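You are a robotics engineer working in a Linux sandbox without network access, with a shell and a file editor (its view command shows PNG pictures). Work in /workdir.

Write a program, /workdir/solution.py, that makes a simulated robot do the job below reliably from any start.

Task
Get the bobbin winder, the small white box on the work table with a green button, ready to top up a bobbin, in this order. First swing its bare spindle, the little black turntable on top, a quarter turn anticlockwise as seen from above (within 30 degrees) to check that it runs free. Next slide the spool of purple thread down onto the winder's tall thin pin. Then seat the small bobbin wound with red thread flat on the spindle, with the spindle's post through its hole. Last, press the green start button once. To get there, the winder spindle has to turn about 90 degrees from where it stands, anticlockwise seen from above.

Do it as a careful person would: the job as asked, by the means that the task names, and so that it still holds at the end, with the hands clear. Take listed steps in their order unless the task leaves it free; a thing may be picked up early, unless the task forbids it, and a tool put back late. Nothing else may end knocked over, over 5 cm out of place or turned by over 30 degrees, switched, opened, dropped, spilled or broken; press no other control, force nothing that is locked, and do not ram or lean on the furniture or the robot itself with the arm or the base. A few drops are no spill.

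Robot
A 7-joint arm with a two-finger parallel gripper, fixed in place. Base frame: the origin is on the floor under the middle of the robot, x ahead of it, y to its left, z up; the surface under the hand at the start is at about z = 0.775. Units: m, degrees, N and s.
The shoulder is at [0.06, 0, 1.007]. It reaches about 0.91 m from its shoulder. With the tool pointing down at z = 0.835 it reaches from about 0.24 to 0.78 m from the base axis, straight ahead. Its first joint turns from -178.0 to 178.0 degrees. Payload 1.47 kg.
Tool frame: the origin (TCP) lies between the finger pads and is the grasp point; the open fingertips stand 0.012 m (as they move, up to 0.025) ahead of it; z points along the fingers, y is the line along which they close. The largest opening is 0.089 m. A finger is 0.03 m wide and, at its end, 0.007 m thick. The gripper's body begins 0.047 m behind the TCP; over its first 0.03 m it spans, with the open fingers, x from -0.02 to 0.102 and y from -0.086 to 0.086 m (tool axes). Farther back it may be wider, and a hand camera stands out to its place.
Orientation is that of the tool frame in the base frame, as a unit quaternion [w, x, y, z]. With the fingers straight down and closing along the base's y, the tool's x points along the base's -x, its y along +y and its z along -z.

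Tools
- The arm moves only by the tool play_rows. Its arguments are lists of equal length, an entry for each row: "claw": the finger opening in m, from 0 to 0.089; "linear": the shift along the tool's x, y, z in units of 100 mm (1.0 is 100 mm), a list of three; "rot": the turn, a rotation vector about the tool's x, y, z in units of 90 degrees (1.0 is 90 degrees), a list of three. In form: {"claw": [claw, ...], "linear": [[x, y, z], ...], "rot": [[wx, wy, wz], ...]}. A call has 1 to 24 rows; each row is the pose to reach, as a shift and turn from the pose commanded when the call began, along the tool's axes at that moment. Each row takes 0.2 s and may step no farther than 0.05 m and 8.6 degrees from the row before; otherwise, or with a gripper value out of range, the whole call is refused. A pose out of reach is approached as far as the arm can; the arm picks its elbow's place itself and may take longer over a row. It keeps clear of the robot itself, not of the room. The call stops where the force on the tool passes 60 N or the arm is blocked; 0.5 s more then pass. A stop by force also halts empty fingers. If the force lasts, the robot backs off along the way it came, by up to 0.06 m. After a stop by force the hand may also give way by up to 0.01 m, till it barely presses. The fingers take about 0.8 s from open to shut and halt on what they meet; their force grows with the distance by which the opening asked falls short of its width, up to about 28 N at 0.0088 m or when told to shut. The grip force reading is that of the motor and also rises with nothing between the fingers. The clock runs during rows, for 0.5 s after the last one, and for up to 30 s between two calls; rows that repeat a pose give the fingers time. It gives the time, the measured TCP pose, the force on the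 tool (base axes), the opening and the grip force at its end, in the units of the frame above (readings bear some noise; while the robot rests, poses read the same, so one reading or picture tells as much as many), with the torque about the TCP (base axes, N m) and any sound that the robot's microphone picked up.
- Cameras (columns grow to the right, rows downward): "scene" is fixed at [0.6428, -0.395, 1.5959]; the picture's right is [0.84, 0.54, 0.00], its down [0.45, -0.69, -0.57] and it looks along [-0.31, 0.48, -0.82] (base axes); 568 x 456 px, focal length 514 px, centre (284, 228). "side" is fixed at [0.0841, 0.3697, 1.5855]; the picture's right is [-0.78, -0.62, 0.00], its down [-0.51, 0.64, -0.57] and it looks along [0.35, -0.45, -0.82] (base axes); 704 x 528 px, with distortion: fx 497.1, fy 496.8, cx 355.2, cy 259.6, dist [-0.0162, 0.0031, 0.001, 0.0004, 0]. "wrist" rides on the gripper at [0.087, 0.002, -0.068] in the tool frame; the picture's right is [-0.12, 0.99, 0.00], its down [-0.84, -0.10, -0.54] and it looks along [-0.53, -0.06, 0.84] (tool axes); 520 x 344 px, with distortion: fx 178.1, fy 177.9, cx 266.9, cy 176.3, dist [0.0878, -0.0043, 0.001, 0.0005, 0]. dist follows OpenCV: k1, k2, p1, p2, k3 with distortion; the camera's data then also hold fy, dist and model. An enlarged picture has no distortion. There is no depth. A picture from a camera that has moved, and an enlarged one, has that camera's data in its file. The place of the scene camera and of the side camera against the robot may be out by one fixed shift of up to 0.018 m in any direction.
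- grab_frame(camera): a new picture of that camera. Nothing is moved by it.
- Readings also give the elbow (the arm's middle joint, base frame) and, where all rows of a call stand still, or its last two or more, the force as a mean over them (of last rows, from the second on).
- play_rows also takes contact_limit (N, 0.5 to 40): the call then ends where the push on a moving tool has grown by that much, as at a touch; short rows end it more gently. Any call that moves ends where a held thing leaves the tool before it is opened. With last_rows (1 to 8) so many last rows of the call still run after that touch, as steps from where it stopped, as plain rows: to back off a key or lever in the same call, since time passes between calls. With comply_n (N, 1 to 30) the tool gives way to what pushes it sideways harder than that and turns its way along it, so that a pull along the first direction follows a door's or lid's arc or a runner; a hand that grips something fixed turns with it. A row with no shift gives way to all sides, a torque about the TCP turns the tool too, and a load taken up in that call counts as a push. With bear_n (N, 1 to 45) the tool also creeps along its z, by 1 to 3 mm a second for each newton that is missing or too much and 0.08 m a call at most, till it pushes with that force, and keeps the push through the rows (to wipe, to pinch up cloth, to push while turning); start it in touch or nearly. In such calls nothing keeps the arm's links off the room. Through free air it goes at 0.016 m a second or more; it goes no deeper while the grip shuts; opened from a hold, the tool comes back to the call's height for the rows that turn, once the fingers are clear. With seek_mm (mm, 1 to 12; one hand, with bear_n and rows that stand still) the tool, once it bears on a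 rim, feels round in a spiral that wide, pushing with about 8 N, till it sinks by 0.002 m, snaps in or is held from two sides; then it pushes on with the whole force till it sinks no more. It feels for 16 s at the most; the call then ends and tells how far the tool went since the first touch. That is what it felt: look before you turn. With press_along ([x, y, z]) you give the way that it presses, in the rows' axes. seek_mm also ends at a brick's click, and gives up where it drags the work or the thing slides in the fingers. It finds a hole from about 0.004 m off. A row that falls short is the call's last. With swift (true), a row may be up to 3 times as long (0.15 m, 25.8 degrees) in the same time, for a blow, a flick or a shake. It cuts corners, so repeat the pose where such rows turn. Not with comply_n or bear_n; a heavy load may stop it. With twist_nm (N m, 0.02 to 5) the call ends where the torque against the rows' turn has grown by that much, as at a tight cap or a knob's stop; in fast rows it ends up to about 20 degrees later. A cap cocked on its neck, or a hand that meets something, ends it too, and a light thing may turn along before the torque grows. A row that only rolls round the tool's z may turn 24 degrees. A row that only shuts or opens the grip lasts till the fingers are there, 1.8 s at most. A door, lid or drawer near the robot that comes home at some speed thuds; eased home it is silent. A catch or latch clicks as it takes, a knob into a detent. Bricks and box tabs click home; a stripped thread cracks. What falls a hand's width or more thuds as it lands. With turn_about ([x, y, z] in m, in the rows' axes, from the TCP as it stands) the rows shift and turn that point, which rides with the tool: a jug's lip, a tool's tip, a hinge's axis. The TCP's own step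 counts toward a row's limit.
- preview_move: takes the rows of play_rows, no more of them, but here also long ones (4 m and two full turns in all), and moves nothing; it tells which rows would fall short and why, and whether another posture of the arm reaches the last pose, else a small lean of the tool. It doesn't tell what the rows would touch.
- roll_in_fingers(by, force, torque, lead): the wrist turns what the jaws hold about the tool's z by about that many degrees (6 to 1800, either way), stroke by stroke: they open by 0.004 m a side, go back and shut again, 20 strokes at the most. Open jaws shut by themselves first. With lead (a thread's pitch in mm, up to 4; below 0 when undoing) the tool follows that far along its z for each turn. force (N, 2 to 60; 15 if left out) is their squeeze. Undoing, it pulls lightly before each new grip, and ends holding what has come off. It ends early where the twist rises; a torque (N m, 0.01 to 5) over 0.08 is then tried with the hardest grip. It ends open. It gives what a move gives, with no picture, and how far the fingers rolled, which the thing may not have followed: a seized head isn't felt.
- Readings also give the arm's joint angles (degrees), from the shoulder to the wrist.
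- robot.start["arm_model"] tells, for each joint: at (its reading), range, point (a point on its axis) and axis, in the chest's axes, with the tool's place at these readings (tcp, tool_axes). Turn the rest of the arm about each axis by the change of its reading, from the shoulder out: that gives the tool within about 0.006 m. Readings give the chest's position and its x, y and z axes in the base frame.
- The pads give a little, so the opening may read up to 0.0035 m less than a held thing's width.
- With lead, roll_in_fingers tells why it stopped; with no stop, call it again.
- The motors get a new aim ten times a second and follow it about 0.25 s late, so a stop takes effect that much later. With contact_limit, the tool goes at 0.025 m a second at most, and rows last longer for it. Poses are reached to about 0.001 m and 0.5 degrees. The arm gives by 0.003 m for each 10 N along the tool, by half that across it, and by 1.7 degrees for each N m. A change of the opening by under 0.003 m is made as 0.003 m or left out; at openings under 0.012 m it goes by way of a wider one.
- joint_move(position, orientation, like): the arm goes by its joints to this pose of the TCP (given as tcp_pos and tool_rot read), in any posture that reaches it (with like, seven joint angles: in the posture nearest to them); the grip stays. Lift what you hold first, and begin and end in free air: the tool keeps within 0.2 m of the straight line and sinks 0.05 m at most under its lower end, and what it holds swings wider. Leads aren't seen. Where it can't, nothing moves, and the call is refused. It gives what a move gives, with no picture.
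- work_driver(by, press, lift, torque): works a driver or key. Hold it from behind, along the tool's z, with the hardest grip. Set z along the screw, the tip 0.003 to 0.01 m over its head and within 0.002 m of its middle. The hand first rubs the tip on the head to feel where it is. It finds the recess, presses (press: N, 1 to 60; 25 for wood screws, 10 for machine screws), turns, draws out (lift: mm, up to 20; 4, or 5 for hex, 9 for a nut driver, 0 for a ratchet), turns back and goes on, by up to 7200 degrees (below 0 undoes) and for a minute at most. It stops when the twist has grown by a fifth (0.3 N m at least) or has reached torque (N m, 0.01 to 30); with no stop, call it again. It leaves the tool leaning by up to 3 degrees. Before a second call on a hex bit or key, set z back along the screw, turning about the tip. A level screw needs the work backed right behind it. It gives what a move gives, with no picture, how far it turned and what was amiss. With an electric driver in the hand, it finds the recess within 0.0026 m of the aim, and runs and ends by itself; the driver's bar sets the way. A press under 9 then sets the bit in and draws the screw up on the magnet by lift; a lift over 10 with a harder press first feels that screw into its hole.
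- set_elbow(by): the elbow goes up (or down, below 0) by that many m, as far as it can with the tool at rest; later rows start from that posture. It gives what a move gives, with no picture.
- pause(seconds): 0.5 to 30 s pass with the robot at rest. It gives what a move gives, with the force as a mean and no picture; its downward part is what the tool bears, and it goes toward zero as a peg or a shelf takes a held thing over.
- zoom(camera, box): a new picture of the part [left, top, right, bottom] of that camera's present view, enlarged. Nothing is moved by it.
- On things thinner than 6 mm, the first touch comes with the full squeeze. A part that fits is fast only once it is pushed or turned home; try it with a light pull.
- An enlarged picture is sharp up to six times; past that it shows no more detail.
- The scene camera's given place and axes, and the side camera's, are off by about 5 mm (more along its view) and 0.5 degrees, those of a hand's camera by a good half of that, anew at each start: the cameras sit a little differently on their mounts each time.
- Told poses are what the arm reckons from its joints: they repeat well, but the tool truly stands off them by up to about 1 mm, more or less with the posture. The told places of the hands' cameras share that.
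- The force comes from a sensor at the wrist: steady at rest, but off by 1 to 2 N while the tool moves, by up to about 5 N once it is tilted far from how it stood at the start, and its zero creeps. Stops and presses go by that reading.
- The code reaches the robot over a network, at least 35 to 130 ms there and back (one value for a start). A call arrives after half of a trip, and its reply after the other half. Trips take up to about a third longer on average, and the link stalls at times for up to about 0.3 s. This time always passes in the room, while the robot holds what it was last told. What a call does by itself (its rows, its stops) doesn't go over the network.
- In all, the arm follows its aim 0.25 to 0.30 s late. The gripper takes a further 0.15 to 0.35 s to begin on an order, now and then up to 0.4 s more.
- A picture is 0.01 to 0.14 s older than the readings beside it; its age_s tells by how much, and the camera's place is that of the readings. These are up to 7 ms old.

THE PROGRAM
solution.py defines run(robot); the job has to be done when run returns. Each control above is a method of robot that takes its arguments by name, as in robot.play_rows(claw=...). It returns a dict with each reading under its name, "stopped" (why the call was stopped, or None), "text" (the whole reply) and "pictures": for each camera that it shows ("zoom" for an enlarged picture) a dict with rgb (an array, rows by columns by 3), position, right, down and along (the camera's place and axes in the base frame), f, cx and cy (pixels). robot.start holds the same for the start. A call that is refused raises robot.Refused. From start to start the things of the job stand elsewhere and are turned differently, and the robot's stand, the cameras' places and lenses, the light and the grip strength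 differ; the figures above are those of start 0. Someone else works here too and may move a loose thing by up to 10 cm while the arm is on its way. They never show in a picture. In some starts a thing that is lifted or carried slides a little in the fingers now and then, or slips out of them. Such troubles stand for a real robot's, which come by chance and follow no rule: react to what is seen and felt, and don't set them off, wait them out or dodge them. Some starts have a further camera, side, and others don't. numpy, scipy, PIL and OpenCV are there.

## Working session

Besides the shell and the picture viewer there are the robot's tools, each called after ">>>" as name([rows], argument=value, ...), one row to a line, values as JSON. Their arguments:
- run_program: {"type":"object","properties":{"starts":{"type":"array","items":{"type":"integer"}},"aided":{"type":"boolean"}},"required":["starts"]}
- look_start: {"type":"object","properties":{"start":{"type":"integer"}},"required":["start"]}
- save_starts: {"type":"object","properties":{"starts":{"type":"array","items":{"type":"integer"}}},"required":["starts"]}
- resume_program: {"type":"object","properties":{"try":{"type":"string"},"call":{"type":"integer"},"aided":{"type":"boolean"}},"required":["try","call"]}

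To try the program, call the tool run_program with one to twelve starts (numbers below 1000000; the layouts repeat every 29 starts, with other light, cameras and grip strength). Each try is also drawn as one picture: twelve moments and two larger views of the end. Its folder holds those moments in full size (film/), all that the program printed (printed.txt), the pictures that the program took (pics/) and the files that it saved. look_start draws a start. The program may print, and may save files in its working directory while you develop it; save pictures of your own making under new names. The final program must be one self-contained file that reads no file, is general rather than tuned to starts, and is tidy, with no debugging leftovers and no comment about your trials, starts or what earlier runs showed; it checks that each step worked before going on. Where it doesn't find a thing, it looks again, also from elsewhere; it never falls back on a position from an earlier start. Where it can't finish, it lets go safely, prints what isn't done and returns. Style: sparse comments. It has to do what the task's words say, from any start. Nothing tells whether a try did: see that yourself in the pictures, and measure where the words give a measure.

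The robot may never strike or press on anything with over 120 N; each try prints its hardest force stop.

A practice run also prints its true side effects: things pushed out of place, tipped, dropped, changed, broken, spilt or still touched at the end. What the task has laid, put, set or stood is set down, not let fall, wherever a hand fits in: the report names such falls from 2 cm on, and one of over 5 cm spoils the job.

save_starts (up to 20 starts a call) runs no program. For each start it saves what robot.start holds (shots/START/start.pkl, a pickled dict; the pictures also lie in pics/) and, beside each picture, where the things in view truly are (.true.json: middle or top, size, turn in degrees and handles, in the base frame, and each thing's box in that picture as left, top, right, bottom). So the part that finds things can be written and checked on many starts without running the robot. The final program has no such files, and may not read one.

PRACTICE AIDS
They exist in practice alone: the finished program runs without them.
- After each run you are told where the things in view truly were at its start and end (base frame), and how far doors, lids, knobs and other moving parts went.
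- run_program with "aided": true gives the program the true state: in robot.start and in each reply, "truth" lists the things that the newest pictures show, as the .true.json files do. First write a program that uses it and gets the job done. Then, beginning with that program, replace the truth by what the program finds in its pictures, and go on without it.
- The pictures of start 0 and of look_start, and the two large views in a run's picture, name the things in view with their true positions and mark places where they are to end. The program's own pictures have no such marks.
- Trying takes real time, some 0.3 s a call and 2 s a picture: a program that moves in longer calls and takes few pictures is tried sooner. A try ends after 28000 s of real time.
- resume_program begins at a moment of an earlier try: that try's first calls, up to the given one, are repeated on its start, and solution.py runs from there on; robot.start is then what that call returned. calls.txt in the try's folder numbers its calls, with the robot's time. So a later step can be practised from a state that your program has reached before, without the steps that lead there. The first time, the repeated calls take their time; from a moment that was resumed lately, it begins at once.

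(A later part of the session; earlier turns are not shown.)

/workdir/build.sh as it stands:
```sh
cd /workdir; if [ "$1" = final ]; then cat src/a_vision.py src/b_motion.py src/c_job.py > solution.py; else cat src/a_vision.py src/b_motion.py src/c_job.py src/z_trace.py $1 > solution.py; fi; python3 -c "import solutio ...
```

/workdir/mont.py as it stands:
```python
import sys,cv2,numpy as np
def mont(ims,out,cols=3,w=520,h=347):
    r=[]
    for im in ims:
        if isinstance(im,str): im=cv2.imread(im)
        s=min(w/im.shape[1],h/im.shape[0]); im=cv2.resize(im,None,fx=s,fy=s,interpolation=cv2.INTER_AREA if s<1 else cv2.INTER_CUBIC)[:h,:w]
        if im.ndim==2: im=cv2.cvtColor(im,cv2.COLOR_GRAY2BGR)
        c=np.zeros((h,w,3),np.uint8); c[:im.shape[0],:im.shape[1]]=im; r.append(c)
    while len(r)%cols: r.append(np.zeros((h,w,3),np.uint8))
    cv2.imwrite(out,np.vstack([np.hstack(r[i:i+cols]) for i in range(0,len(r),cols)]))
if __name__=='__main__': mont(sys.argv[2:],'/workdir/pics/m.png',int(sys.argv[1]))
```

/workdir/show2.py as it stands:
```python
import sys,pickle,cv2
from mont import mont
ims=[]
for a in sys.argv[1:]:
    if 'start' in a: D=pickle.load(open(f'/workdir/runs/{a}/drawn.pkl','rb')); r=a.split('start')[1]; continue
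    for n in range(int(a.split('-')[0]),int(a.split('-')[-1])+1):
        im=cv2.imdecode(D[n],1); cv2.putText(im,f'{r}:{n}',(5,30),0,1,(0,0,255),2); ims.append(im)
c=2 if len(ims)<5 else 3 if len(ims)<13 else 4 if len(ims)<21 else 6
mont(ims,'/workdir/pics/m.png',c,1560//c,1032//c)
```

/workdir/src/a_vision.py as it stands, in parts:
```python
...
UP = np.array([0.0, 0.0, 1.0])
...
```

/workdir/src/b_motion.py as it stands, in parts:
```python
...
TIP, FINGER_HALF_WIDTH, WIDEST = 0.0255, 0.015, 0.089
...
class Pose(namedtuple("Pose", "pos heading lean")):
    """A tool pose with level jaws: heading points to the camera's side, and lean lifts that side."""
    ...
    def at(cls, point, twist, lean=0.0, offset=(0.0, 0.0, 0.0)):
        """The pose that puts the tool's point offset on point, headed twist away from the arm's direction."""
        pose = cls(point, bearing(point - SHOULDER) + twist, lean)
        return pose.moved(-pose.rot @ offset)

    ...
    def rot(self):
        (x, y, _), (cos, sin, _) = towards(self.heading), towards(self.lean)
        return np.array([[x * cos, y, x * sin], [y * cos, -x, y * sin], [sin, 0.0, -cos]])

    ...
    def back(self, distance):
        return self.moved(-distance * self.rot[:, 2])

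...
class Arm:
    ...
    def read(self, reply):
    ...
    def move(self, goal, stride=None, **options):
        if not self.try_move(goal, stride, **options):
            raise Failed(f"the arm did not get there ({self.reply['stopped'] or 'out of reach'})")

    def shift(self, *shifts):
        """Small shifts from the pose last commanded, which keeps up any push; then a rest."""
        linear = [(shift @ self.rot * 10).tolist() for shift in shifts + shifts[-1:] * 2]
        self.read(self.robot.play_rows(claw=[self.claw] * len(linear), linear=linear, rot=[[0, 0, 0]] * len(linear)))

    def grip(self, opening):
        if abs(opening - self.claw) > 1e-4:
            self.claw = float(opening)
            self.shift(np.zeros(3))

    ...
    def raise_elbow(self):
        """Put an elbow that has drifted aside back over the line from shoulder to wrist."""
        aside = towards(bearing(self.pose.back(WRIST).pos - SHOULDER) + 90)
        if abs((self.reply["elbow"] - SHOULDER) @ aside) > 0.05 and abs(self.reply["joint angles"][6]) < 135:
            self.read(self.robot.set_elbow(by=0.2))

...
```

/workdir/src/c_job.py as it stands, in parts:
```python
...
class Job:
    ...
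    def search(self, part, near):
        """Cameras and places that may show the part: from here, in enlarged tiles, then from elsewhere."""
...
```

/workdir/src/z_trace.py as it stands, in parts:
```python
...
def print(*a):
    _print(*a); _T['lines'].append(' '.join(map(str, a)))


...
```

View /workdir/pics/m.png

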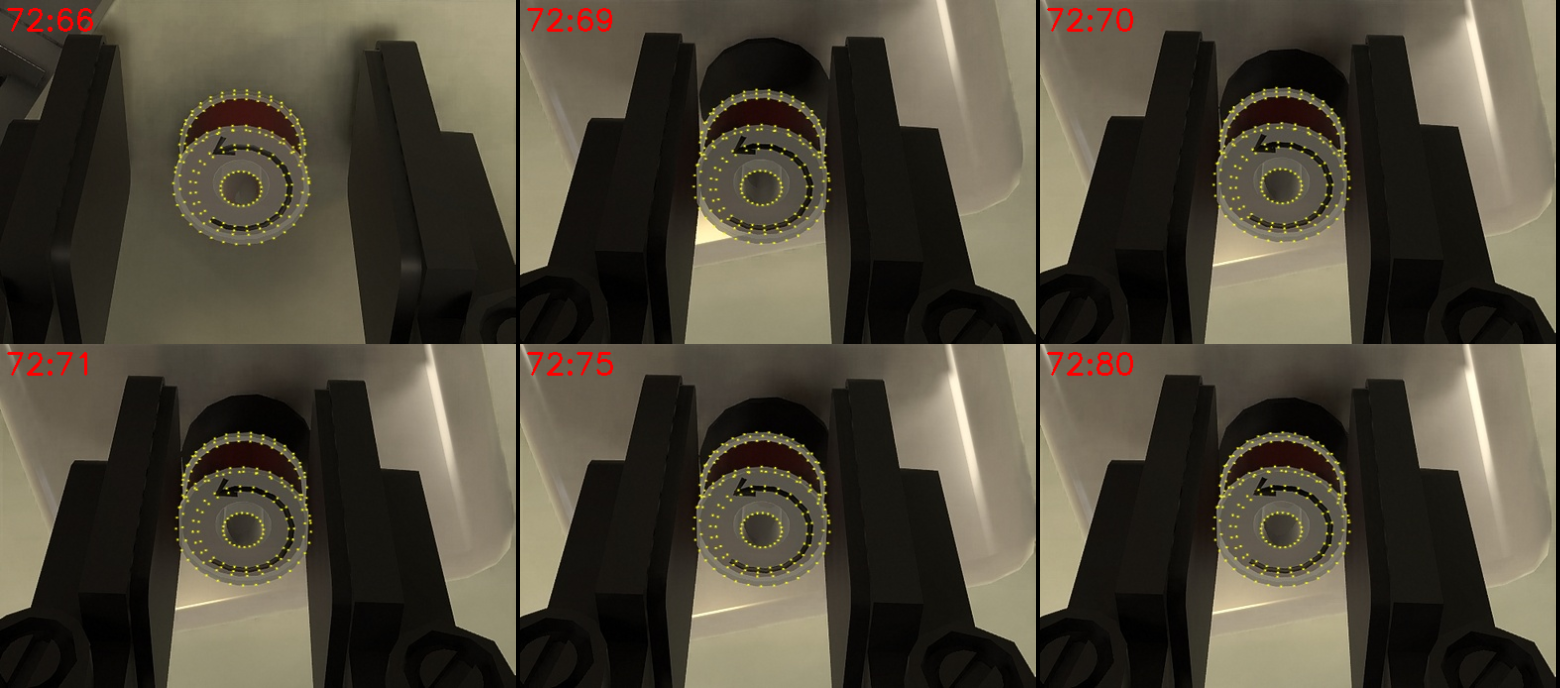

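```bash
cd /workdir && cat > t17.py <<'E'
import glob,re,sys,numpy as np
for f in sorted(glob.glob('runs/0[12]*/trace.txt')):
    run=f.split('/')[1]
    if len(sys.argv)>1 and not any(run.startswith(a) for a in sys.argv[1:]): continue
    red=False; cur=None; k=0; held=''; err=''
    for l in open(f):
        if '> put_on' in l: red='red' in l
        if '> press_start' in l: red=False
        if '> slide_on' in l: k=0
        m=re.search(r'Held\((.*)\)',l); held=m.group(1) if m else held
        if red and '> push_down' in l: cur=[]; head=l.split()[-1]; k+=1
        elif cur is not None and '< push_down' in l:
            a=np.array(cur)
            if len(a)>1 and (k==1 or head=='30'):
                a[:,4:7]-=a[0,4:7]; t=np.argmax(a[:,6]>1.5)
                print(run[:3],run[9:],held,head,' '.join(f'{a[t,3]-r[3]:.1f}:{r[6]:.0f}/{np.hypot(r[4],r[5]):.0f}' for r in a[t:]))
            cur=None
        elif cur is not None and re.match(r' *\d+ +\. ',l):
            v=[float(x) for x in re.findall(r'-?\d+\.\d*',l.split(' . ',1)[1])[:7]]
            if v[0]<=0 and not (cur and cur[-1] is None) and v[0]!=-1.5: cur.append(v)
E
python3 t17.py 012 013 014 016 017 019 021 022 | cut -c1-215 | awk '$2!=69 || c++<4'
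```

```text
012 3 [-5.53, 0.0, 24.53] -0.1 10 0.0:2/0 0.5:5/1 1.2:7/1 1.8:9/2 2.7:12/3 4.3:12/3 6.8:13/4 9.2:13/3 11.0:13/3 11.0:17/5
012 4 [-1.02, -0.0, 21.28] -0.0 10 0.0:2/1 0.8:4/1 1.4:6/1 2.5:8/1 4.0:9/1 6.3:9/1 8.7:9/2 10.7:9/1 10.9:13/5
012 5 [8.44, 0.0, 21.62] -0.1 10 0.0:2/0 2.3:2/0 4.6:2/1 7.0:2/0 9.3:2/0 9.3:6/2 9.4:9/4
012 6 [0.47, 0.0, 21.55] -0.2 10 0.0:3/0 0.8:4/1 3.7:4/1 5.1:4/1 8.1:4/2 9.3:4/1 9.3:8/5
012 7 [0.2, 0.0, 21.97] 0.5 10 0.0:3/1 0.7:6/3 1.2:8/4 2.1:11/6 2.8:13/7 6.9:12/6 8.8:11/6 10.9:11/6 11.0:14/7
012 8 [-0.41, 0.0, 20.6] 0.0 10 0.0:4/1 0.0:7/3
013 12 [4.69, 0.0, 17.77] -0.1 10 0.0:3/1 1.4:3/1 4.3:3/1 6.2:3/1 7.8:4/1 7.8:7/2
013 13 [8.63, 0.0, 21.08] -0.3 10 0.0:2/0 0.2:5/1 0.9:7/2 1.7:8/2 2.1:11/3 2.7:13/4 4.7:14/5 7.2:13/5 8.9:13/5 10.9:14/5 10.9:16/7
013 14 [-0.76, 0.0, 20.16] -2.0 10 0.0:3/1 1.1:5/1 1.6:7/2 2.3:9/3 3.4:11/3 6.4:10/4 8.3:10/3 10.5:10/3 10.5:13/4
013 4 [4.51, -0.0, 21.37] 0.2 10 0.0:3/1 0.6:5/1 1.9:7/2 2.7:9/3 5.4:9/3 7.8:9/4 9.3:9/4 10.7:11/5 10.7:14/5
013 9 [0.28, -0.0, 21.82] 0.4 10 0.0:2/0 2.4:2/0 4.9:2/1 6.2:2/1 6.3:6/2 6.3:8/4
014 1 [-8.6, 0.0, 23.17] 12.2 18 0.0:2/0 1.1:4/1 2.2:6/2 3.4:7/2 6.5:7/2 8.6:7/2 10.9:7/2 11.0:10/4
014 10 [-0.45, 0.0, 23.77] -0.1 18 0.0:3/1 0.7:4/2 1.5:7/3 2.5:8/2 4.3:10/4 6.8:9/4 8.7:9/4 10.9:10/4 10.9:14/6
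014 11 [-9.41, 0.0, 24.86] 0.1 18 0.0:2/1 0.9:4/1 1.4:5/1 2.6:7/2 3.8:8/3 6.1:8/3 8.5:8/3 10.6:8/3 11.1:11/4 11.1:13/6
014 2 [0.52, 0.0, 18.28] -0.2 18 0.0:2/1 1.2:4/2 2.0:5/3 4.7:6/3 6.6:6/4 8.7:6/4 10.1:7/5 10.1:10/7
014 4 [0.34, 0.0, 21.82] -0.2 18 0.0:2/0 0.8:5/1 1.7:6/2 2.8:8/3 5.6:8/3 7.4:8/3 9.6:9/4 10.9:9/3 10.9:14/7
016 0 [4.35, 0.0, 22.48] -12.1 18 0.0:3/0 1.4:5/2 2.5:6/2 4.5:7/2 7.1:7/3 9.4:7/3 10.4:8/3 10.4:13/6
016 29 [8.08, 0.0, 21.26] -0.1 18 0.0:2/0 2.7:2/0 5.1:2/0 6.9:2/0 8.0:4/1 8.1:8/3
017 0 [0.3, 0.0, 22.01] -0.1 18 0.0:4/1 0.8:5/2 2.3:6/3 4.5:6/2 7.0:7/2 8.8:7/3 9.6:10/5 9.6:12/7
017 11 [8.68, 0.0, 23.04] 0.0 18 0.0:3/1 0.7:5/2 1.4:7/4 2.6:9/5 5.2:9/5 7.8:9/5 9.5:9/5 10.8:10/6 10.9:13/8
017 14 [8.77, 0.0, 21.13] -0.4 18 0.0:4/1 0.4:5/0 1.2:7/2 2.1:9/3 2.6:11/3 4.9:11/4 7.4:10/4 9.5:10/3 10.6:11/4 10.6:14/6
017 7 [-0.71, 0.0, 19.79] 1.0 18 0.0:3/2 0.7:6/3 1.2:8/4 1.9:10/6 2.6:13/7 5.7:13/8 7.8:12/7 10.2:13/8 10.7:14/9 10.7:18/11
019 3 [-4.93, -0.0, 23.24] 11.4 18 0.0:2/1 0.5:5/2 1.1:7/2 1.6:10/3 2.9:13/5 3.5:14/6 6.8:13/6 9.3:13/6 11.0:13/7 11.1:17/9
019 6 [0.0, 0.0, 21.05] -0.0 18 0.0:3/1 1.6:4/1 2.9:4/1 5.3:4/1 7.8:4/1 9.5:5/1 9.5:7/2
021 30 [0.02, 0.0, 22.34] 0.3 18 0.0:2/1 2.6:2/1 5.2:2/1 7.5:2/1 7.5:5/2 7.6:9/4
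021 5 [4.52, 0.0, 24.05] -11.8 18 0.0:2/0 2.6:3/1 4.8:3/0 7.0:3/0 8.8:2/1 9.8:5/2 9.9:8/4
021 8 [-0.44, 0.0, 21.08] -0.2 18 0.0:2/1 0.0:4/2 0.0:9/5
021 9 [0.37, 0.0, 21.14] 0.4 18 0.0:2/0 2.6:2/0 4.2:2/0 6.5:2/0 8.8:3/0 8.8:6/2 8.8:9/4
022 58 [1.05, 0.0, 21.57] 0.3 18 0.0:2/1 1.4:4/1 2.9:6/1 4.7:6/2 7.0:6/2 8.8:6/2 10.6:7/2 10.6:10/4
022 60 [-0.53, 0.0, 21.33] 0.1 18 0.0:3/1 2.0:4/1 4.0:4/2 6.0:4/1 8.1:4/2 8.9:6/3 9.0:9/5
022 65 [-0.04, 0.0, 21.57] 0.0 18 0.0:3/0 0.0:6/2 0.0:9/4
022 69 [-9.98, 0.0, 20.94] -0.2 18 0.0:3/2 0.0:6/3 0.3:8/5 0.5:11/6 0.8:13/6 1.3:16/8 1.4:19/10
022 69 [-9.95, 0.0, 20.84] -0.1 30 0.0:2/2 1.8:3/3 1.9:6/3 2.0:9/3 2.0:11/4 2.0:14/5 2.3:16/6 2.1:18/5 2.2:20/4 2.5:22/5 2.7:24/4 3.1:26/4 4.6:27/4 5.1:29/4 5.3:32/4
022 69 [0.34, -0.0, 21.29] -0.4 18 0.0:4/2 0.0:8/4 0.4:10/5 0.4:11/7 0.7:14/8 0.8:17/9 1.1:19/11
022 69 [0.46, 0.0, 21.22] -0.6 30 0.0:2/1 2.8:2/1 2.8:6/2 2.8:9/4 3.0:11/5 3.3:13/5 3.3:16/6 3.6:18/7 4.1:21/9 4.9:24/10 5.8:24/10 7.1:25/11 8.0:27/10 9.2:29/11 12.6:27/11 12.7:30/12
022 70 [-8.74, 0.0, 21.3] 0.3 18 0.0:2/0 1.1:5/1 1.7:7/2 2.2:8/2 3.3:10/3 5.8:10/3 7.6:10/4 10.2:10/3 10.7:11/4 10.8:14/6
022 71 [9.4, 0.0, 24.53] -0.1 18 0.0:2/1 1.5:3/1 4.4:3/2 6.2:3/1 8.9:3/1 9.4:5/3 9.6:8/4
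022 72 [-9.31, 0.0, 21.81] 12.1 18 0.0:6/2 0.1:9/4 0.3:12/5 0.6:14/7 1.0:17/9 1.4:20/10 1.7:22/12
022 72 [-9.4, 0.0, 21.82] 12.3 30 0.0:5/3 0.0:8/5 0.0:10/6 0.0:13/8 0.1:17/9 0.1:18/9 0.4:22/11 0.5:24/12 1.0:27/13 1.4:30/17 1.7:31/16
022 72 [0.66, 0.0, 20.95] 0.8 18 0.0:2/1 0.0:7/3 0.9:10/4 1.1:14/5 1.6:19/7 2.0:22/9 2.3:26/11
022 72 [0.9, 0.0, 20.87] 0.5 30 0.0:4/3 0.0:10/5 0.0:14/5 0.0:18/7 0.5:22/9 0.8:26/11 1.2:31/13 1.9:35/15 4.5:34/14 7.0:34/14 8.5:33/14 9.8:35/13 11.3:37/15 11.3:42/16
```

```bash
cd /workdir && sed "s/red='red' in l/red='purple' in l/; s/(k==1 or head=='30')/True/; s/print(run\[:3\],run\[9:\],held,head,/print(run[:3],run[9:],k,head,f'free {a[0,3]-a[t,3]:.0f}',/" t17.py > t18.py; python3 t18.py 011 012 013 014 016 017 019 021 022 | cut -c1-150 | grep -v "1 1[08] free 4[6-9] 0.0:[0-9/]* 0.[0-3]:[0-9/]*\( 0.[0-3]:[0-9/]*\)\?$"; python3 t18.py 011 012 013 014 016 017 019 021 022 | wc -l; echo button; for f in runs/0{13,14,17,19,21,22}*/trace.txt; do awk '/> press_start/{p=1} p&&/ \. -/{gsub(/[\[\]]/," "); if($9>1) printf "%s%s ",$9,($11=="click"?"c":"")} END{print ""}' $f; done | grep . | cut -c1-120
```

```text
012 4 1 10 free 49 0.0:2/1 0.0:5/2 -0.1:9/2
013 4 1 10 free 50 0.0:4/1 0.1:8/2
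014 2 1 18 free 47 0.0:2/0 0.1:5/1 0.1:9/2 0.1:11/2 2.2:11/2 4.5:11/2
014 4 1 18 free 49 0.0:3/1 -0.1:6/1 -0.1:9/1
016 11 1 18 free 48 0.0:2/0 0.0:5/1 -0.1:8/1
016 29 1 18 free 48 0.0:3/1 -0.1:5/2 -0.1:10/4
021 5 1 18 free 47 0.0:3/1 -0.2:7/1 -0.1:10/2
021 8 1 18 free 48 0.0:2/0 0.0:6/2 -0.1:8/2
022 58 1 18 free 48 0.0:3/1 -0.3:6/2 -0.3:10/2
022 71 1 18 free 48 0.0:3/0 0.0:6/2 -0.1:8/2
38
button
1.3 2.2 2.7c 4. 5.9 
1.4 4.3 5.9 7.4 8.6 9.8 11.2 12. 13.3 14.8 16.3c 
1.8 2.7 4.c 4.8 5.4 7.2 
1.2 3.6 5.4 
2.8 4. 4.6 5.6 7.c 7.6 9.1 11.2 
1.2c 1.5 3.5 4.4 
1.9 3.7 4.8 5.6c 6.8 7.9 10.1 
1.2 1.9c 2.1 3.7 5.7 
1.9 2.5c 3. 4. 5. 
2.2 3.9 5.8 
1.2 1.9 2.8c 3.5 5.4 7.4 
1.7c 2.5 4. 
1.6 2.7 3.6 4.5c 4.9 6.9 
2.2 5.2 6.8 7.4 9.1 10.4 12.c 12.6 
1.6 2.3c 2.8 5.4 7.2 9. 
2.9 3.5 4.4c 5. 6.7 7.3 10.1 11.8 
1.2c 2.1 4.2 6. 9.2 
1.5 3.1 4.6 6.c 6.9 8. 8.6 10.7 12.6 
1.1 1.1 1.1 2.5 3. 3.9c 4.6 6.8 8.9 10.6 
1.8 3.4 4.6 5.3 6.4c 7.6 8.5 10.3 12. 13.6 
1.4 3.1 3.8 4.8c 5.5 7.2 9.6 11.5 
1.1 1.5 2.1c 2.9 5.8 7.4 8.9 
1.4 2.2c 3. 3.8 6.2 8. 9.8 
1.3 2.2 3.1 3.6c 4.6 6.2 7.7 9.2 10.8 
2.5 3. 3.9 5.c 5.6 7.4 9.1 10.5 12. 
3. 4.6 6.1 7.c 8.4 10.1 12.8 15.3 
```

```bash
cd /workdir && grep -n "Trying\|pick_up\|> press_on\|< look_at_seat\|set_aside\| ! " runs/022_start69/trace.txt | grep -v "fall short" | cut -c1-190 | sed 's/ \+/ /g'; echo; for s in 58 68; do n=$(grep -n "missed the red" runs/022_start$s/trace.txt | head -1 | cut -d: -f1);  sed -n "$((n-6)),$((n))p" runs/022_start$s/trace.txt | cut -c1-190 | sed 's/ \+/ /g'; grep "pick_up Fix(red" runs/022_start$s/trace.txt | sed -n 2,4p | cut -c1-150; done;  grep "pick_up\|Trying" runs/022_start60/trace.txt | cut -c1-150
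```

```text
79: 104 > pick_up Fix(purple [239.3 575. 765.6] tilt 0.2 m0.70 #40 err[ 0.3 -1. -0.4]) 144.3 0
134: 150 < look_at_seat = Fix(purple [620.5 370.8 810.8] tilt 0.2 m0.76 #48 err[ 0.5 -0.2 -0.2]) 
153: 184 > pick_up Fix(red [398.4 492.2 744.6] tilt 0.4 m0.77 #69 err[-0.6 0.2 -0.4]) -77.02 0
548:Trying to seat the bobbin: the red bobbin doesn't go over its peg.
550: 473 > set_aside 
554: 477 ! play_rows stopped in row 16: the force on the tool changed by as much as was asked; the commanded pose now lies on the row's line, as far along as the tool got None [0.3066, 0.
574: 513 > pick_up Fix(red [302.1 366.2 745. ] tilt 0.3 m0.81 #106 err[0.1 0.2 0. ]) -76.99 1
792: 674 < look_at_seat = Fix(red [553.2 438.1 800.3] tilt 7.9 m0.81 #117 err[-0.8 0.1 0.3]) 
793: 674 > press_on [552.3 439.9 806.2] 0.01086 28
838:Trying to seat the bobbin: the arm did not get there (out of reach).
868: 749 > press_on [552.9 441.4 805.8] 0.01038 36
934:Trying to seat the bobbin: the arm did not get there (out of reach).
982: 872 > pick_up Fix(red [546.9 433.5 797.5] tilt 24.3 m0.82 #202 err[-0.1 -0.5 0.5]) -177.4 3
1212:1050 < look_at_seat = Fix(red [556.5 468.4 799.9] tilt 3.8 m0.79 #226 err[-0.5 -0.6 -0.1]) 
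1213:1050 > press_on [557.7 468.8 805.8] 0.01042 44
1288:1096 ! play_rows stopped in row 3: the arm was blocked (hand on something outside); the commanded pose is now the measured one None [0.5613, 0.4805, 0.8243] [-0.5, -1.0, 2.5]
1295:1098 < look_at_seat = Fix(red [556.2 469.6 796.7] tilt 20.0 m0.74 #227 err[ 0.2 -0.4 -0.3]) 
1296:Trying to seat the bobbin: the red bobbin is not down on its seat.
1320:1131 > pick_up Fix(red [555.7 469.6 796.9] tilt 21.0 m0.81 #242 err[-0.3 -0.4 -0.1]) -94.81 4
1411:1214 < look_at_seat = Fix(red [547.2 497.9 800.1] tilt 22.7 m0.80 #264 err[-0.8 -0.1 0.1]) 
1412:Trying to seat the bobbin: the red bobbin is not down on its seat.
1445:1252 > pick_up Fix(red [547.2 497.7 800.3] tilt 23.0 m0.81 #279 err[-0.8 -0.3 0.3]) -90.17 5
1672:1400 < look_at_seat = Fix(red [548. 497.2 800.4] tilt 1.9 m0.78 #293 err[-1. 0.2 -0.6]) 
1673:1400 > press_on [547.6 497.2 806.3] 0.01095 44
1738:1445 ! play_rows stopped in row 3: the arm was blocked (hand on something outside); the commanded pose is now the measured one None [0.5596, 0.5008, 0.8253] [-0.4, -1.8, 2.4]
1745:1447 < look_at_seat = Fix(red [550.3 497.1 797.7] tilt 25.2 m0.79 #294 err[0.3 0.1 0.7]) 
1746:Trying to seat the bobbin: the red bobbin is not down on its seat.
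1787:1514 > pick_up Fix(red [550.1 497. 797.5] tilt 24.9 m0.80 #340 err[0.1 0. 0.5]) 10.07 6
1791:Trying to seat the bobbin: the red bobbin is no longer where it was.
1824:1585 > pick_up Fix(red [550.3 496.7 797.1] tilt 25.5 m0.81 #386 err[ 0.3 -0.3 0.1]) -191.8 7
1894:Trying to seat the bobbin: the winder doesn't show from close by.
1896:1662 > set_aside 
1899:1665 ! play_rows stopped in row 16: the force on the tool changed by as much as was asked; the commanded pose now lies on the row's line, as far along as the tool got None [0.4703, 0
1918:1702 > pick_up Fix(red [471.2 284.3 745.1] tilt 0.4 m0.80 #438 err[-0.8 0.3 0.1]) -101.8 8
2040:Trying to seat the bobbin: the winder doesn't show from close by.
2042:1815 > set_aside 
2045:1818 ! play_rows stopped in row 18: the force on the tool changed by as much as was asked; the commanded pose now lies on the row's line, as far along as the tool got None [0.4697, 0
2066:1857 > pick_up Fix(red [469.4 285.9 745.3] tilt 0.4 m0.80 #530 err[-0.6 -0.1 0.3]) -101.8 9
2188:Trying to seat the bobbin: the winder doesn't show from close by.
2190:1971 > set_aside 
2193:1974 ! play_rows stopped in row 18: the force on the tool changed by as much as was asked; the commanded pose now lies on the row's line, as far along as the tool got None [0.4707, 0
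2214:2013 > pick_up Fix(red [470.4 285.2 745.6] tilt 0.1 m0.79 #622 err[-0.6 -0.8 0.6]) -1.865 10
2334:Trying to seat the bobbin: the winder doesn't show from close by.
2336:2126 > set_aside 
2339:2129 ! play_rows stopped in row 18: the force on the tool changed by as much as was asked; the commanded pose now lies on the row's line, as far along as the tool got None [0.4701, 0
2360:2167 > pick_up Fix(red [470. 283.7 745.3] tilt 0.3 m0.80 #713 err[ 0. -0.3 0.3]) -201.8 11
2483:Trying to seat the bobbin: the winder doesn't show from close by.
2485:2284 > set_aside 
2488:2287 ! play_rows stopped in row 17: the force on the tool changed by as much as was asked; the commanded pose now lies on the row's line, as far along as the tool got None [0.4697, 0

 198 . 0.0 [339.4 239.6 881. ] [ 0.6 -0.8 0. ] 0.0344 
 199 - go_to_best list1364 = Opt(-0.92 Pose([346.3 231.6 841.5] h-111 l0.0) w34) clear 3.56 j[ 13 -8 26 148 6 40 145] t316.0 
 200 - locate #83 red [346.3 231.6 755.5] 0.008 = Fix(red [346.3 231.7 755.1] tilt 0.3 m0.88 #83 err[ 0.3 -0.3 1.1]) 
 200 - settle [346.3 231.7 776.2] [ 0. 0. 65.] 0.0006 = None [0.3, -0.37, 0.09] 
 202 - locate #84 red [346.3 231.7 755.1] 0.008 = None 
 203 . 0.0 [347. 231. 776.1] [ 0.6 -0.6 -0.1] 0.0112 
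Trying to seat the bobbin: the fingers missed the red bobbin.
 234  > pick_up Fix(red [280.9 285.9 755.5] tilt 0.4 m0.82 #98 err[-0.1 -0.1  1.5]) -119.6 1
 240 . 0.0 [447.7 205.9 865.5] [-0. -0.6 0.2] 0.0348 
 241 - go_to_best list1364 = Opt(1.05 Pose([481.1 193.8 828.8] h164 l-12.0) w34) clear 1.50 j[ 32 7 -6 137 -16 28 -124] t424.4 
 242 - locate #98 red [494.1 190. 741.2] 0.008 = Fix(red [493.8 189.7 741.3] tilt 0.2 m0.80 #98 err[-0.2 -0.3 -0.7]) 
 242 - settle [493.8 189.7 765.3] [ 0. 0. 65.] 0.0006 = None [-0.05, 0.29, 0.84] 
 244 - locate #99 red [493.8 189.7 741.3] 0.008 = None 
 245 . 0.0 [494.2 190.1 765.6] [ 0.5 -0.3 -0.3] 0.0117 
Trying to seat the bobbin: the fingers missed the red bobbin.
 278  > pick_up Fix(red [541.2 149.2 741.8] tilt 0.4 m0.79 #114 err[ 0.2 -0.8 -0.2]) -120.1 1
 347  > pick_up Fix(red [541.4 149.2 741.7] tilt 0.3 m0.79 #145 err[ 0.4 -0.8 -0.3]) -20.14 2
 417  > pick_up Fix(red [541.5 149.3 741.8] tilt 0.4 m0.78 #176 err[ 0.5 -0.7 -0.2]) -220.1 3
 133  > pick_up Fix(purple [271.9 559.3 769.9] tilt 0.4 m0.72 #67 err[-0.1 -0.7  0.9]) 152.6 0
Trying to slide the spool onto the pin: the purple spool is no longer where it was.
 167  > pick_up Fix(purple [218.3 570.7 770.2] tilt 0.3 m0.79 #83 err[ 0.3 -1.3  1.2]) 152.6 1
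Trying to slide the spool onto the pin: the purple spool is no longer where it was.
 200  > pick_up Fix(purple [218.3 571.  769.8] tilt 0.2 m0.74 #98 err[ 0.3 -1.   0.8]) 252.6 2
 294  > pick_up Fix(red [272.3 492.6 749.6] tilt 0.2 m0.81 #140 err[ 0.3 -0.4  1.6]) -69 0
```

```bash
cd /workdir && python3 t17.py 022_start69 | sed -n 4,12p | cut -c1-330; for r in 793,838 1213,1295 1673,1745; do sed -n ${r}p runs/022_start69/trace.txt | grep -v "~\|route" | sed 's/ \+/ /g' | awk '/ \. /{gsub(/[\[\]]/," "); printf "(%s %s %s|%s %s %s) ",$4,$5,$6,$7,$8,$9; next} {print ""; print substr($0,1,150)}' | grep .; done; python3 show2.py 022_start69 116 117 226 227 293 294
```

```text
022 69 [0.46, 0.0, 21.22] -0.6 30 0.0:2/1 2.8:2/1 2.8:6/2 2.8:9/4 3.0:11/5 3.3:13/5 3.3:16/6 3.6:18/7 4.1:21/9 4.9:24/10 5.8:24/10 7.1:25/11 8.0:27/10 9.2:29/11 12.6:27/11 12.7:30/12
022 69 [4.84, -0.0, 18.38] -23.7 18 0.0:5/3 0.1:7/4 0.5:10/5 0.5:12/6 0.7:14/6 1.2:17/7 1.4:20/9
022 69 [4.68, -0.0, 18.19] -23.8 30 0.0:5/2 0.0:8/4 0.1:11/5 0.2:13/6 0.3:15/6 0.5:18/7 0.7:20/9 0.9:21/6 1.2:24/9 1.4:27/11 1.9:29/11 2.3:32/13 6.4:29/10 6.5:32/13
022 69 [-1.03, 0.0, 24.83] -3.3 18 0.0:5/2 0.0:7/4 0.2:9/4 0.5:12/6 0.8:14/6 1.2:16/8 2.7:17/6 3.7:18/5 4.8:19/6 5.1:21/6
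022 69 [3.95, -0.0, 18.21] -22.0 18 0.0:5/2 0.1:8/4 0.3:10/4 0.6:12/4 0.8:14/4 1.4:17/6 1.8:19/7 1.9:21/8
022 69 [4.22, 0.0, 18.36] -22.2 30 0.0:4/2 0.0:8/3 0.0:10/5 0.0:13/6 0.3:16/7 0.6:18/8 0.7:20/9 0.7:21/6 0.9:24/7 1.2:27/9 1.5:29/11 1.8:32/12
 674 > press_on [552.3 439.9 806.2] 0.01086 28
(552.8 440.1 880.7|-0. -0.5 -0.6) 
 677 - go_to_best list21 = Opt(0.00 Pose([552.3 439.9 859.7] h-78 l0.0) w0) clear 2.11 j[ 30 46 18 70 -14 66 127] t973.0 
 677 - settle [552.3 439.9 834.7] [ 0. 0. 25.] 0.001 = None [-0.52, -0.52, 0.35] 
 678 > push_down 0.8209 28 0.0012
(551.9 439.9 834.7|-0.1 -0.3 -0.6) (551.5 439.6 833.5|-0.1 -0.5 -0.4) (551.7 439.8 832.5|-0.3 -0.6 -0.7) (551.8 439.7 831.3|-0.1 -0.5 -0.4) (551.9 439.9 831.2|0.1 -0.4 1.1) (551.9 439.8 831.|-0.6 -1.1 3.2) (552.2 439. 830.1|-1.4 -2.5 5.1) (552.6 439.2 830.|-2.1 -3.6 6.1) (552.6 439.1 830.|-1. -2.5 6.9) (552.6 439.2 830.|-2.3 -4.6 8.8) (552.6 439.2 830.|-3. -5.3 10.3) (552.6 439.2 830.|-2.8 -4.2 11.2) (552.7 439.3 829.9|-4.7 -6.9 14.3) (552.7 439.3 829.9|-4.7 -6.1 15.4) (552.7 439.3 829.9|-5.2 -6.5 16.7) (552.9 439.2 829.9|-5.8 -7. 18.1) (553. 439.3 829.9|-6.3 -7.6 19.5) (553.2 439.5 829.8|-7.1 -8.4 22.) (553.6 439.7 830.|-6.9 -8.7 23.1) (553.7 439.8 829.9|-7. -9.2 24.3) (554. 439.9 829.9|-7.1 -9.4 25.4) (555.7 440.7 829.7|-4.6 -7.5 25.) (555.7 440.8 829.6|-5. -7.8 26.5) (556. 441. 829.5|-5.1 -7.9 27.4) 
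 702 < push_down = False 
 702 < press_on = False 
Trying to seat the bobbin: the arm did not get there (out of reach).
1050 > press_on [557.7 468.8 805.8] 0.01042 44
(528.4 469.4 876.|-0.2 -0.8 -1.1) 
1053 - go_to_best list21 = Opt(0.00 Pose([557.7 468.8 859.3] h178 l0.0) w0) clear 2.30 j[ 36 51 13 60 -11 70 -130] t1563.5 
1053 - settle [557.7 468.8 834.3] [ 0. 0. 25.] 0.001 = None [0.22, 0.41, 0.31] 
1054 > push_down 0.8209 44 0.0012
(558.2 468.8 834.7|-0.2 -0.5 -0.5) (558. 468.9 833.6|0.1 -0.6 -0.3) (558.1 469. 832.3|-0. -0.4 -0.6) (558.3 469. 831.3|0. -0.6 -0.4) (558.3 469.2 830.4|-0. -0.4 0.1) (558.4 469.3 830.3|-0.9 -1.2 2.6) (558.3 469.4 830.2|-1.5 -1.7 3.9) (558.2 469.6 830.|-2. -2. 5.) (558.1 469.9 829.9|-2.3 -2.5 6.3) (558.2 470.2 829.7|-2.8 -3. 7.5) (558.1 470.1 829.7|-2.9 -2.5 8.7) (558. 470.2 829.7|-3.5 -3. 9.9) (558. 470.2 829.6|-4.1 -3.5 11.3) (558. 470.2 829.6|-4.6 -4.1 12.6) (558. 470.3 829.6|-5.7 -5.1 15.1) (558. 470.4 829.5|-6.2 -5.6 16.4) (558.1 470.6 829.5|-6.6 -6. 17.6) (558.2 471. 829.8|-7. -6.2 18.8) (558.3 471.1 829.8|-7.1 -5.6 19.8) (558.3 471.4 829.7|-7.4 -5.9 20.9) (558.4 472.5 829.1|-7.3 -5.2 22.7) (558.6 473.7 828.9|-6.1 -4.1 23.) (558.6 473.8 828.8|-6.3 -2.5 23.1) (558.7 474.1 828.7|-5.7 -2.4 24.7) (558.7 474.8 828.4|-5.9 -2.5 25.8) (558.8 475.1 828.2|-5.9 -2. 26.9) (559. 475.6 828.|-5.9 -1.7 27.7) (559. 476.1 827.8|-6.1 -0.9 28.4) (559.1 477.9 826.3|-4.8 1.1 27.3) (559.1 477.9 825.9|-4.8 1.6 27.7) (559.3 477.9 825.5|-5.3 1.1 29.) (559.4 477.9 825.3|-5.9 0.4 30.5) (559.5 478. 825.|-6.2 0.2 31.6) (559.6 478.2 824.9|-6.7 -0.4 33.) (559.7 478.5 824.8|-5.7 -0.4 33.9) (559.7 478.4 824.7|-5.7 0.5 34.8) (559.7 478.4 824.6|-6.4 -0.2 36.2) (559.8 478.4 824.6|-6.9 -0.7 37.5) (560.5 479.5 823.7|-6.6 -0.1 38.6) (560.6 479.6 823.6|-6.9 0.1 39.3) (560.8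 479.8 823.4|-7. 0.1 40.2) 
1096 ! play_rows stopped in row 3: the arm was blocked (hand on something outside); the commanded pose is now the measured one None [0.5613, 0.4805, 0
(561.3 480.5 824.3|-6.3 -0.2 41.3) 
1096 < push_down = False 
1096 < press_on = False 
1097 > look_at_seat red
1098 - locate #227 red [557.7 468.8 792.5] 0.015 = Fix(red [556.2 469.6 796.7] tilt 20.0 m0.74 #227 err[ 0.2 -0.4 -0.3]) 
1098 < look_at_seat = Fix(red [556.2 469.6 796.7] tilt 20.0 m0.74 #227 err[ 0.2 -0.4 -0.3]) 
1400 > press_on [547.6 497.2 806.3] 0.01095 44
(548.2 470.4 880.7|-0.6 -0.8 -0.9) 
1403 - go_to_best list21 = Opt(0.00 Pose([547.6 497.2 859.8] h-89 l0.0) w0) clear 1.94 j[ 31 58 31 52 -27 76 145] t2079.8 
1403 - settle [547.6 497.2 834.8] [ 0. 0. 25.] 0.001 = None [0.66, 0.47, -0.47] 
1404 > push_down 0.8209 44 0.0012
(548.1 497.3 834.7|0. -1. -0.6) (548.3 498. 833.9|-0.1 -0.8 -0.3) (547.7 498. 831.9|-0.1 -0.9 -0.4) (547.8 498. 830.9|0.2 -1.1 -0.3) (547.9 498.1 830.5|-0.2 -0.7 0.5) (547.9 498.1 830.4|-0.9 -1.5 2.8) (548. 498. 830.4|-1.6 -2.1 4.2) (548. 498. 830.3|-2.2 -2.8 5.6) (548. 498. 830.3|-2.7 -3.4 6.9) (548.1 498. 830.3|-3.3 -4. 8.2) (548.1 498. 830.3|-3.8 -4.4 9.5) (548.2 498. 830.3|-4.7 -5.5 11.9) (548.2 498. 830.3|-5.2 -6. 13.3) (548.3 498.1 830.2|-5.8 -6.5 14.6) (548.4 498.1 830.2|-6.3 -7. 15.8) (548.5 498.2 830.2|-6.7 -7.5 17.) (548.5 498.2 830.2|-6.3 -8.1 19.2) (548.5 498.2 830.2|-6.2 -7.1 20.2) (548.8 498.2 830.2|-7.2 -9. 21.9) (548.9 498.2 830.1|-7.1 -8.1 22.8) (548.9 498.2 830.1|-7.5 -8.6 24.) (549. 498.3 830.1|-8. -9. 25.2) (549.5 498.3 830.|-8.2 -9.5 27.4) (550.3 498.6 829.8|-8. -9.8 28.4) (550.6 498.6 829.7|-7.8 -10.1 29.3) (551.2 499. 829.5|-7.4 -9.5 29.8) (552. 499. 829.3|-5.3 -8.3 30.3) (552. 499. 829.2|-5.3 -8.2 31.4) (553.8 499.3 828.3|-3.1 -6.9 31.)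 (553.9 499.3 828.2|-2.6 -7.1 31.4) (554.1 499.4 828.1|-2.9 -7.5 32.6) (554.6 499.6 827.7|-2.5 -7.9 34.4) (554.7 499.6 827.6|-2.4 -8. 34.8) (555.7 499.9 827.2|-1.9 -7.8 36.4) (555.8 499.7 827.|-1. -6.5 36.4) (555.9 499.8 826.9|-1.3 -6.9 37.4) (556.3 499.9 826.3|-0.9 -6.7 38.2) (557. 499.9 826.|-0.2 -6.8 39.1) (558. 500. 825.8|0.1 -6.7 39.8) (558.8 500.2 825.|0.8 -6.8 40.6) 
1445 ! play_rows stopped in row 3: the arm was blocked (hand on something outside); the commanded pose is now the measured one None [0.5596, 0.5008, 0
(559.6 500.8 825.3|0.9 -7.2 41.2) 
1445 < push_down = False 
1445 < press_on = False 
1446 > look_at_seat red
1447 - locate #294 red [547.6 497.2 792.5] 0.015 = Fix(red [550.3 497.1 797.7] tilt 25.2 m0.79 #294 err[0.3 0.1 0.7]) 
1447 < look_at_seat = Fix(red [550.3 497.1 797.7] tilt 25.2 m0.79 #294 err[0.3 0.1 0.7]) 
```

View /workdir/pics/m.png

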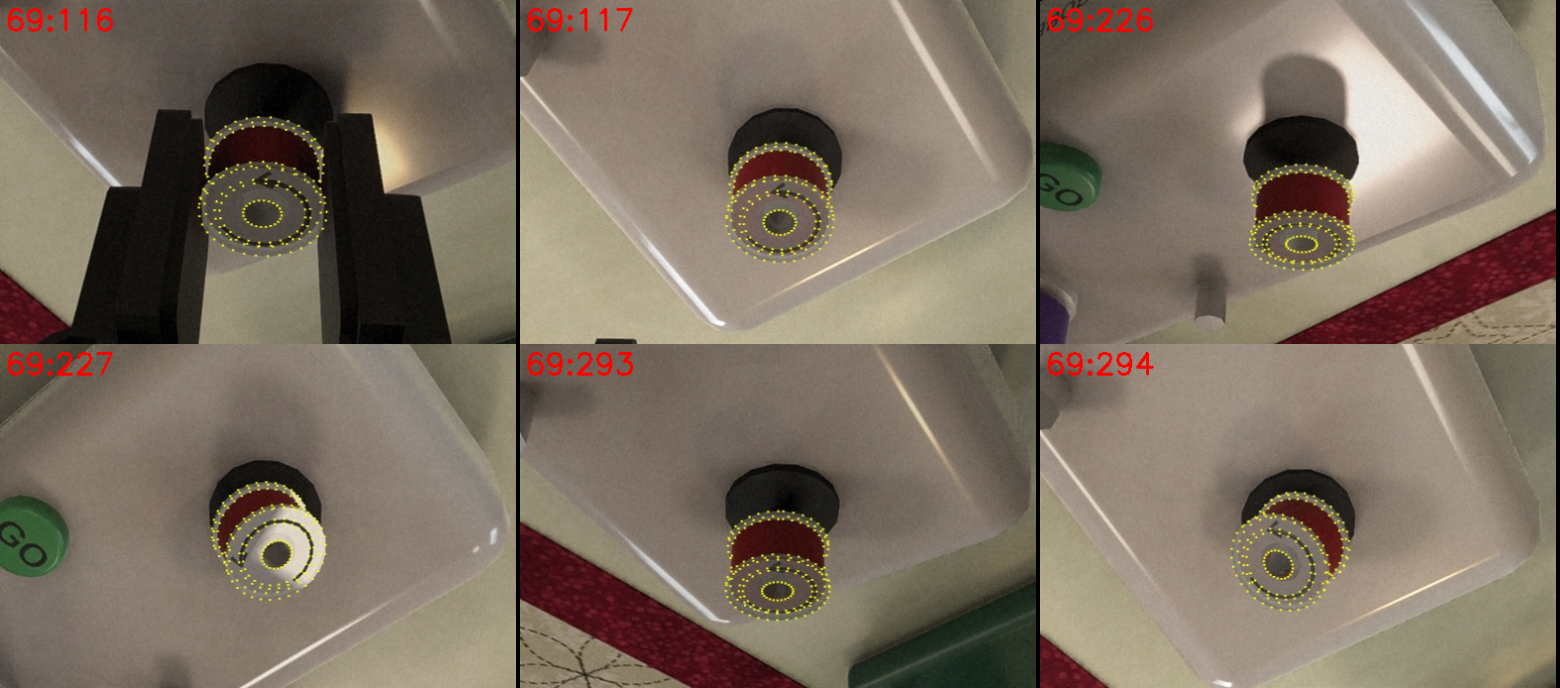

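```bash
cd /workdir && cat > x_bear.py <<'E'

def _old_run(robot):
    job = Job(robot); arm = job.arm
    hub = np.array([0.554, 0.439, 0.786]); pin = np.array([0.62, 0.371, 0.784]); p = hub + 0.36 * (pin - hub); p[2] = 0.784
    arm.move(Pose.at(p + 0.25 * UP, 0)); arm.grip(0.008); arm.raise_elbow(); print('width', arm.width)
    home = Pose.at(p, 0, 0, (0, 0, TIP + 0.004))

    def show(tag):
        print(tag, (arm.pos - home.pos) * 1000, arm.force, Rotation.from_matrix(arm.rot @ home.rot.T).as_rotvec(degrees=True), arm.reply['time'], (arm.reply['stopped'] or '')[:50])

    def still(n, **k):
        arm.read(robot.play_rows(claw=[arm.claw] * n, linear=[[0, 0, 0]] * n, rot=[[0, 0, 0]] * n, **k))

    for extra in ({}, {'comply_n': 2}):
        arm.move(home.back(0.01)); arm.move(home, contact_limit=5); show('home')
        for f in (5, 15, 25, 35, 45, 45, 20, 3):
            still(8, bear_n=f, **extra); show(f'bear {f} {extra}')
    arm.move(home.back(0.01)); arm.move(home, contact_limit=5); arm.shift(np.zeros(3)); rest = arm.force; total = np.zeros(3)
    for i in range(30):
        push = arm.force - rest; d = -0.0022 * UP + 0.0002 * push * [1, 1, 0]; total += d
        arm.shift(d)
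        if i % 2: show(f'step {total * 1000}')
        if push[2] > 46 or arm.reply['stopped']: break
    show('last'); still(10); show('wait')
    arm.move(arm.pose.back(0.03))
E
bash build.sh x_bear.py
```

```text
1421 solution.py
```

>>> run_program(starts=[69], aided=true)

```text
start 69: the program ran to its end; ended at 86 s after 48 calls; force stops 0; side effects: none; picture: runs/023_start69/film.png
truly, at the start (base frame, m): winder spindle middle [0.554, 0.439, 0.786], turned to -0.0 degrees (shut 0.0, open 360.0); thread spool middle [0.239, 0.576, 0.766], turned -174.0 degrees; winder spool pin top [0.62, 0.371, 0.784], turned -136.0 degrees; wound bobbin middle [0.399, 0.492, 0.745], turned 29.0 degrees; winder bobbin seat top [0.554, 0.439, 0.786], turned -136.0 degrees; winder start button middle [0.566, 0.388, 0.787], slid to -0.0 (shut 0.0, open 0.003); snap stud middle [0.164, 0.652, 0.745], turned -118.0 degrees; snap stud middle [0.194, 0.636, 0.745], turned -118.0 degrees; snap press lever middle [0.385, 0.571, 0.968], turned to -0.0 degrees (shut 0.0, open 50.0); stud dish middle [0.187, 0.659, 0.745], turned -118.0 degrees; snap stud middle [0.18, 0.681, 0.745], turned -118.0 degrees; thread spool middle [0.278, 0.603, 0.766], turned -107.0 degrees; snap stud middle [0.209, 0.666, 0.745], turned -118.0 degrees; card blank middle [0.115, 0.767, 0.739], turned -159.0 degrees; thread spool middle [0.307, 0.652, 0.766], turned -145.0 degrees; press ram middle [0.412, 0.573, 0.86], slid to -0.0 (shut 0.0, open 0.024)
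truly, at the end (base frame, m): winder spindle middle [0.554, 0.439, 0.786], turned to 0.0 degrees (shut 0.0, open 360.0); thread spool middle [0.239, 0.576, 0.766], turned -174.0 degrees; winder spool pin top [0.62, 0.37, 0.784], turned -137.0 degrees; wound bobbin middle [0.399, 0.492, 0.745], turned 29.0 degrees; winder bobbin seat top [0.554, 0.439, 0.786], turned -137.0 degrees; winder start button middle [0.566, 0.388, 0.787], slid to -0.0 (shut 0.0, open 0.003); bobbin winder middle [0.585, 0.407, 0.784], turned -137.0 degrees; thread spool middle [0.441, 0.42, 0.766], turned 83.0 degrees; bobbin winder cord middle [0.718, 0.29, 0.781]; press ram middle [0.412, 0.573, 0.86], slid to -0.0 (shut 0.0, open 0.024); bobbin winder plug middle [0.652, 0.18, 0.804], turned 134.0 degrees; snap press lever middle [0.385, 0.571, 0.968], turned to -0.0 degrees (shut 0.0, open 50.0); lid middle [0.52, 0.11, 0.855], turned -137.0 degrees; bead jar middle [0.52, 0.11, 0.813], turned -137.0 degrees; thread spool middle [0.357, 0.68, 0.766], turned 48.0 degrees; thread spool middle [0.278, 0.603, 0.766], turned -107.0 degrees
truly, parts that move: winder spindle turns from 0 (shut) to 360 (open) degrees: -0 at the start, -0 to -0 on the way, 0 at the end; winder start button slides from 0 (shut) to 3 (open) mm: -0 at the start, -0 to -0 on the way, -0 at the end; snap press lever turns from 0 (shut) to 50 (open) degrees: -0 at the start, -0 to -0 on the way, -0 at the end; press ram slides from 0 (shut) to 24 (open) mm: -0 at the start, -0 to -0 on the way, -0 at the end; sewing machine foot lever turns from 0 (shut) to 55 (open) degrees: 0.8 at the start, 0.8 to 0.8 on the way, 0.8 at the end
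width 0.0077
home [0.1 0.3 0.6] [ 0.2  0.4 -0.1] [0.5 0.4 0.1] 14.2 
bear 5 {} [ 0.1  0.3 -4.9] [-1.9 -0.9  3.7] [0.4 0.3 0.1] 16.4 
bear 15 {} [ 0.6 -0.  -5.1] [-5.5 -3.9 13.7] [ 0.4  0.4 -0. ] 18.6 
bear 25 {} [ 0.8 -0.3 -5. ] [-10.3  -7.1  23.6] [ 0.4  0.4 -0. ] 20.9 
bear 35 {} [ 5.9  4.1 -4.9] [-6.3 -4.5 32.2] [ 0.8 -0.3  0.1] 23.1 
bear 45 {} [ 6.   4.1 -5. ] [-7.9 -5.8 43.7] [ 0.9 -0.2  0.1] 25.4 
bear 45 {} [ 6.   4.1 -5. ] [-8.5 -6.3 45.1] [ 0.9 -0.2  0.1] 27.6 
bear 20 {} [ 5.7  4.2 -4.8] [ 1.7  1.3 23.4] [ 0.9 -0.5  0.1] 29.8 
bear 3 {} [ 1.5  0.9 -5. ] [2.8 2.  6.2] [0.5 0.2 0.1] 32.0 
home [ 0.  -0.7  0.5] [-0.1  0.  -0.2] [ 0.1  0.  -0.3] 34.5 
bear 5 {'comply_n': 2} [-0.2 -0.2 -4.9] [-0.9 -0.8  3.4] [ 0.  -0.1  0.1] 36.7 
bear 15 {'comply_n': 2} [-0.2 -0.1 -4.9] [-2.3 -1.9 12.9] [ 0.  -0.1  0.1] 39.0 
bear 25 {'comply_n': 2} [-0.1 -0.2 -5. ] [-2.4 -1.8 22.7] [0.1 0.  0.1] 41.2 
bear 35 {'comply_n': 2} [-0.2 -0.  -5. ] [-1.9 -1.1 33. ] [-0.1 -0.   0. ] 43.4 
bear 45 {'comply_n': 2} [ 0.5 -0.5 -4.8] [-1.9 -0.9 43.2] [0.1 0.1 0. ] 46.2 stopped in row 8: the arm was blocked (hand on som
bear 45 {'comply_n': 2} [ 1.7  0.3 -4.9] [-5.3 -4.1 30.1] [ 0.  -0.1  0. ] 48.4 
bear 20 {'comply_n': 2} [ 1.8  0.3 -4.9] [ 3.5  2.5 23.8] [ 0.1  0.1 -0. ] 50.6 
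bear 3 {'comply_n': 2} [-0.4 -1.  -4.9] [2.7 1.8 6.7] [-0.5  0.7 -0.5] 52.9 
step [ 0.  -0.  -4.4] [ 0.2 -0.7 -3.7] [ 0.   0.  -0.5] [-0.   0.1 -0. ] 59.0 
step [-0.1 -0.2 -8.8] [ 0.1 -0.7 -4.9] [-1.8 -1.5  4.5] [ 0.  0. -0.] 61.5 
step [ -0.8  -1.1 -13.2] [ 0.1 -0.8 -4.9] [-2.6 -1.9 10.4] [ 0.1 -0.1 -0. ] 63.9 
step [ -1.6  -1.9 -17.6] [ 0.1 -0.8 -4.9] [-2.6 -1.7 15. ] [ 0.1 -0.1 -0. ] 66.4 
step [ -2.8  -2.8 -22. ] [ 0.  -0.9 -4.9] [-3.2 -1.8 20.9] [ 0.3 -0.2  0. ] 68.8 
step [ -3.9  -3.6 -26.4] [ 0.  -1.  -4.9] [-2.8 -1.4 25.5] [ 0.5 -0.4  0. ] 71.3 
step [ -4.8  -4.2 -30.8] [-0.1 -1.  -4.9] [-3.9 -2.8 31.4] [ 0.6 -0.5  0. ] 73.7 
step [ -6.1  -5.2 -35.2] [-0.1 -1.1 -4.8] [-4.2 -2.7 36.1] [ 0.6 -0.6  0. ] 76.2 
step [ -7.7  -6.2 -39.6] [-0.2 -1.1 -4.8] [-3.3 -2.5 40. ] [ 0.8 -0.9  0. ] 78.7 
step [ -9.1  -7.2 -44. ] [ 0.4 -1.1 -4.6] [-4.  -2.8 45.9] [ 0.6 -0.5 -0.1] 81.6 stopped in row 3: the arm was blocked (hand on som
last [ 0.4 -1.1 -4.6] [-4.  -2.8 45.9] [ 0.6 -0.5 -0.1] 81.6 stopped in row 3: the arm was blocked (hand on som
wait [ 0.9 -0.9 -4.4] [ 0.2 -0.9  2.2] [ 0.9 -1.   0. ] 84.2 
END calls 48 pictures 0
```

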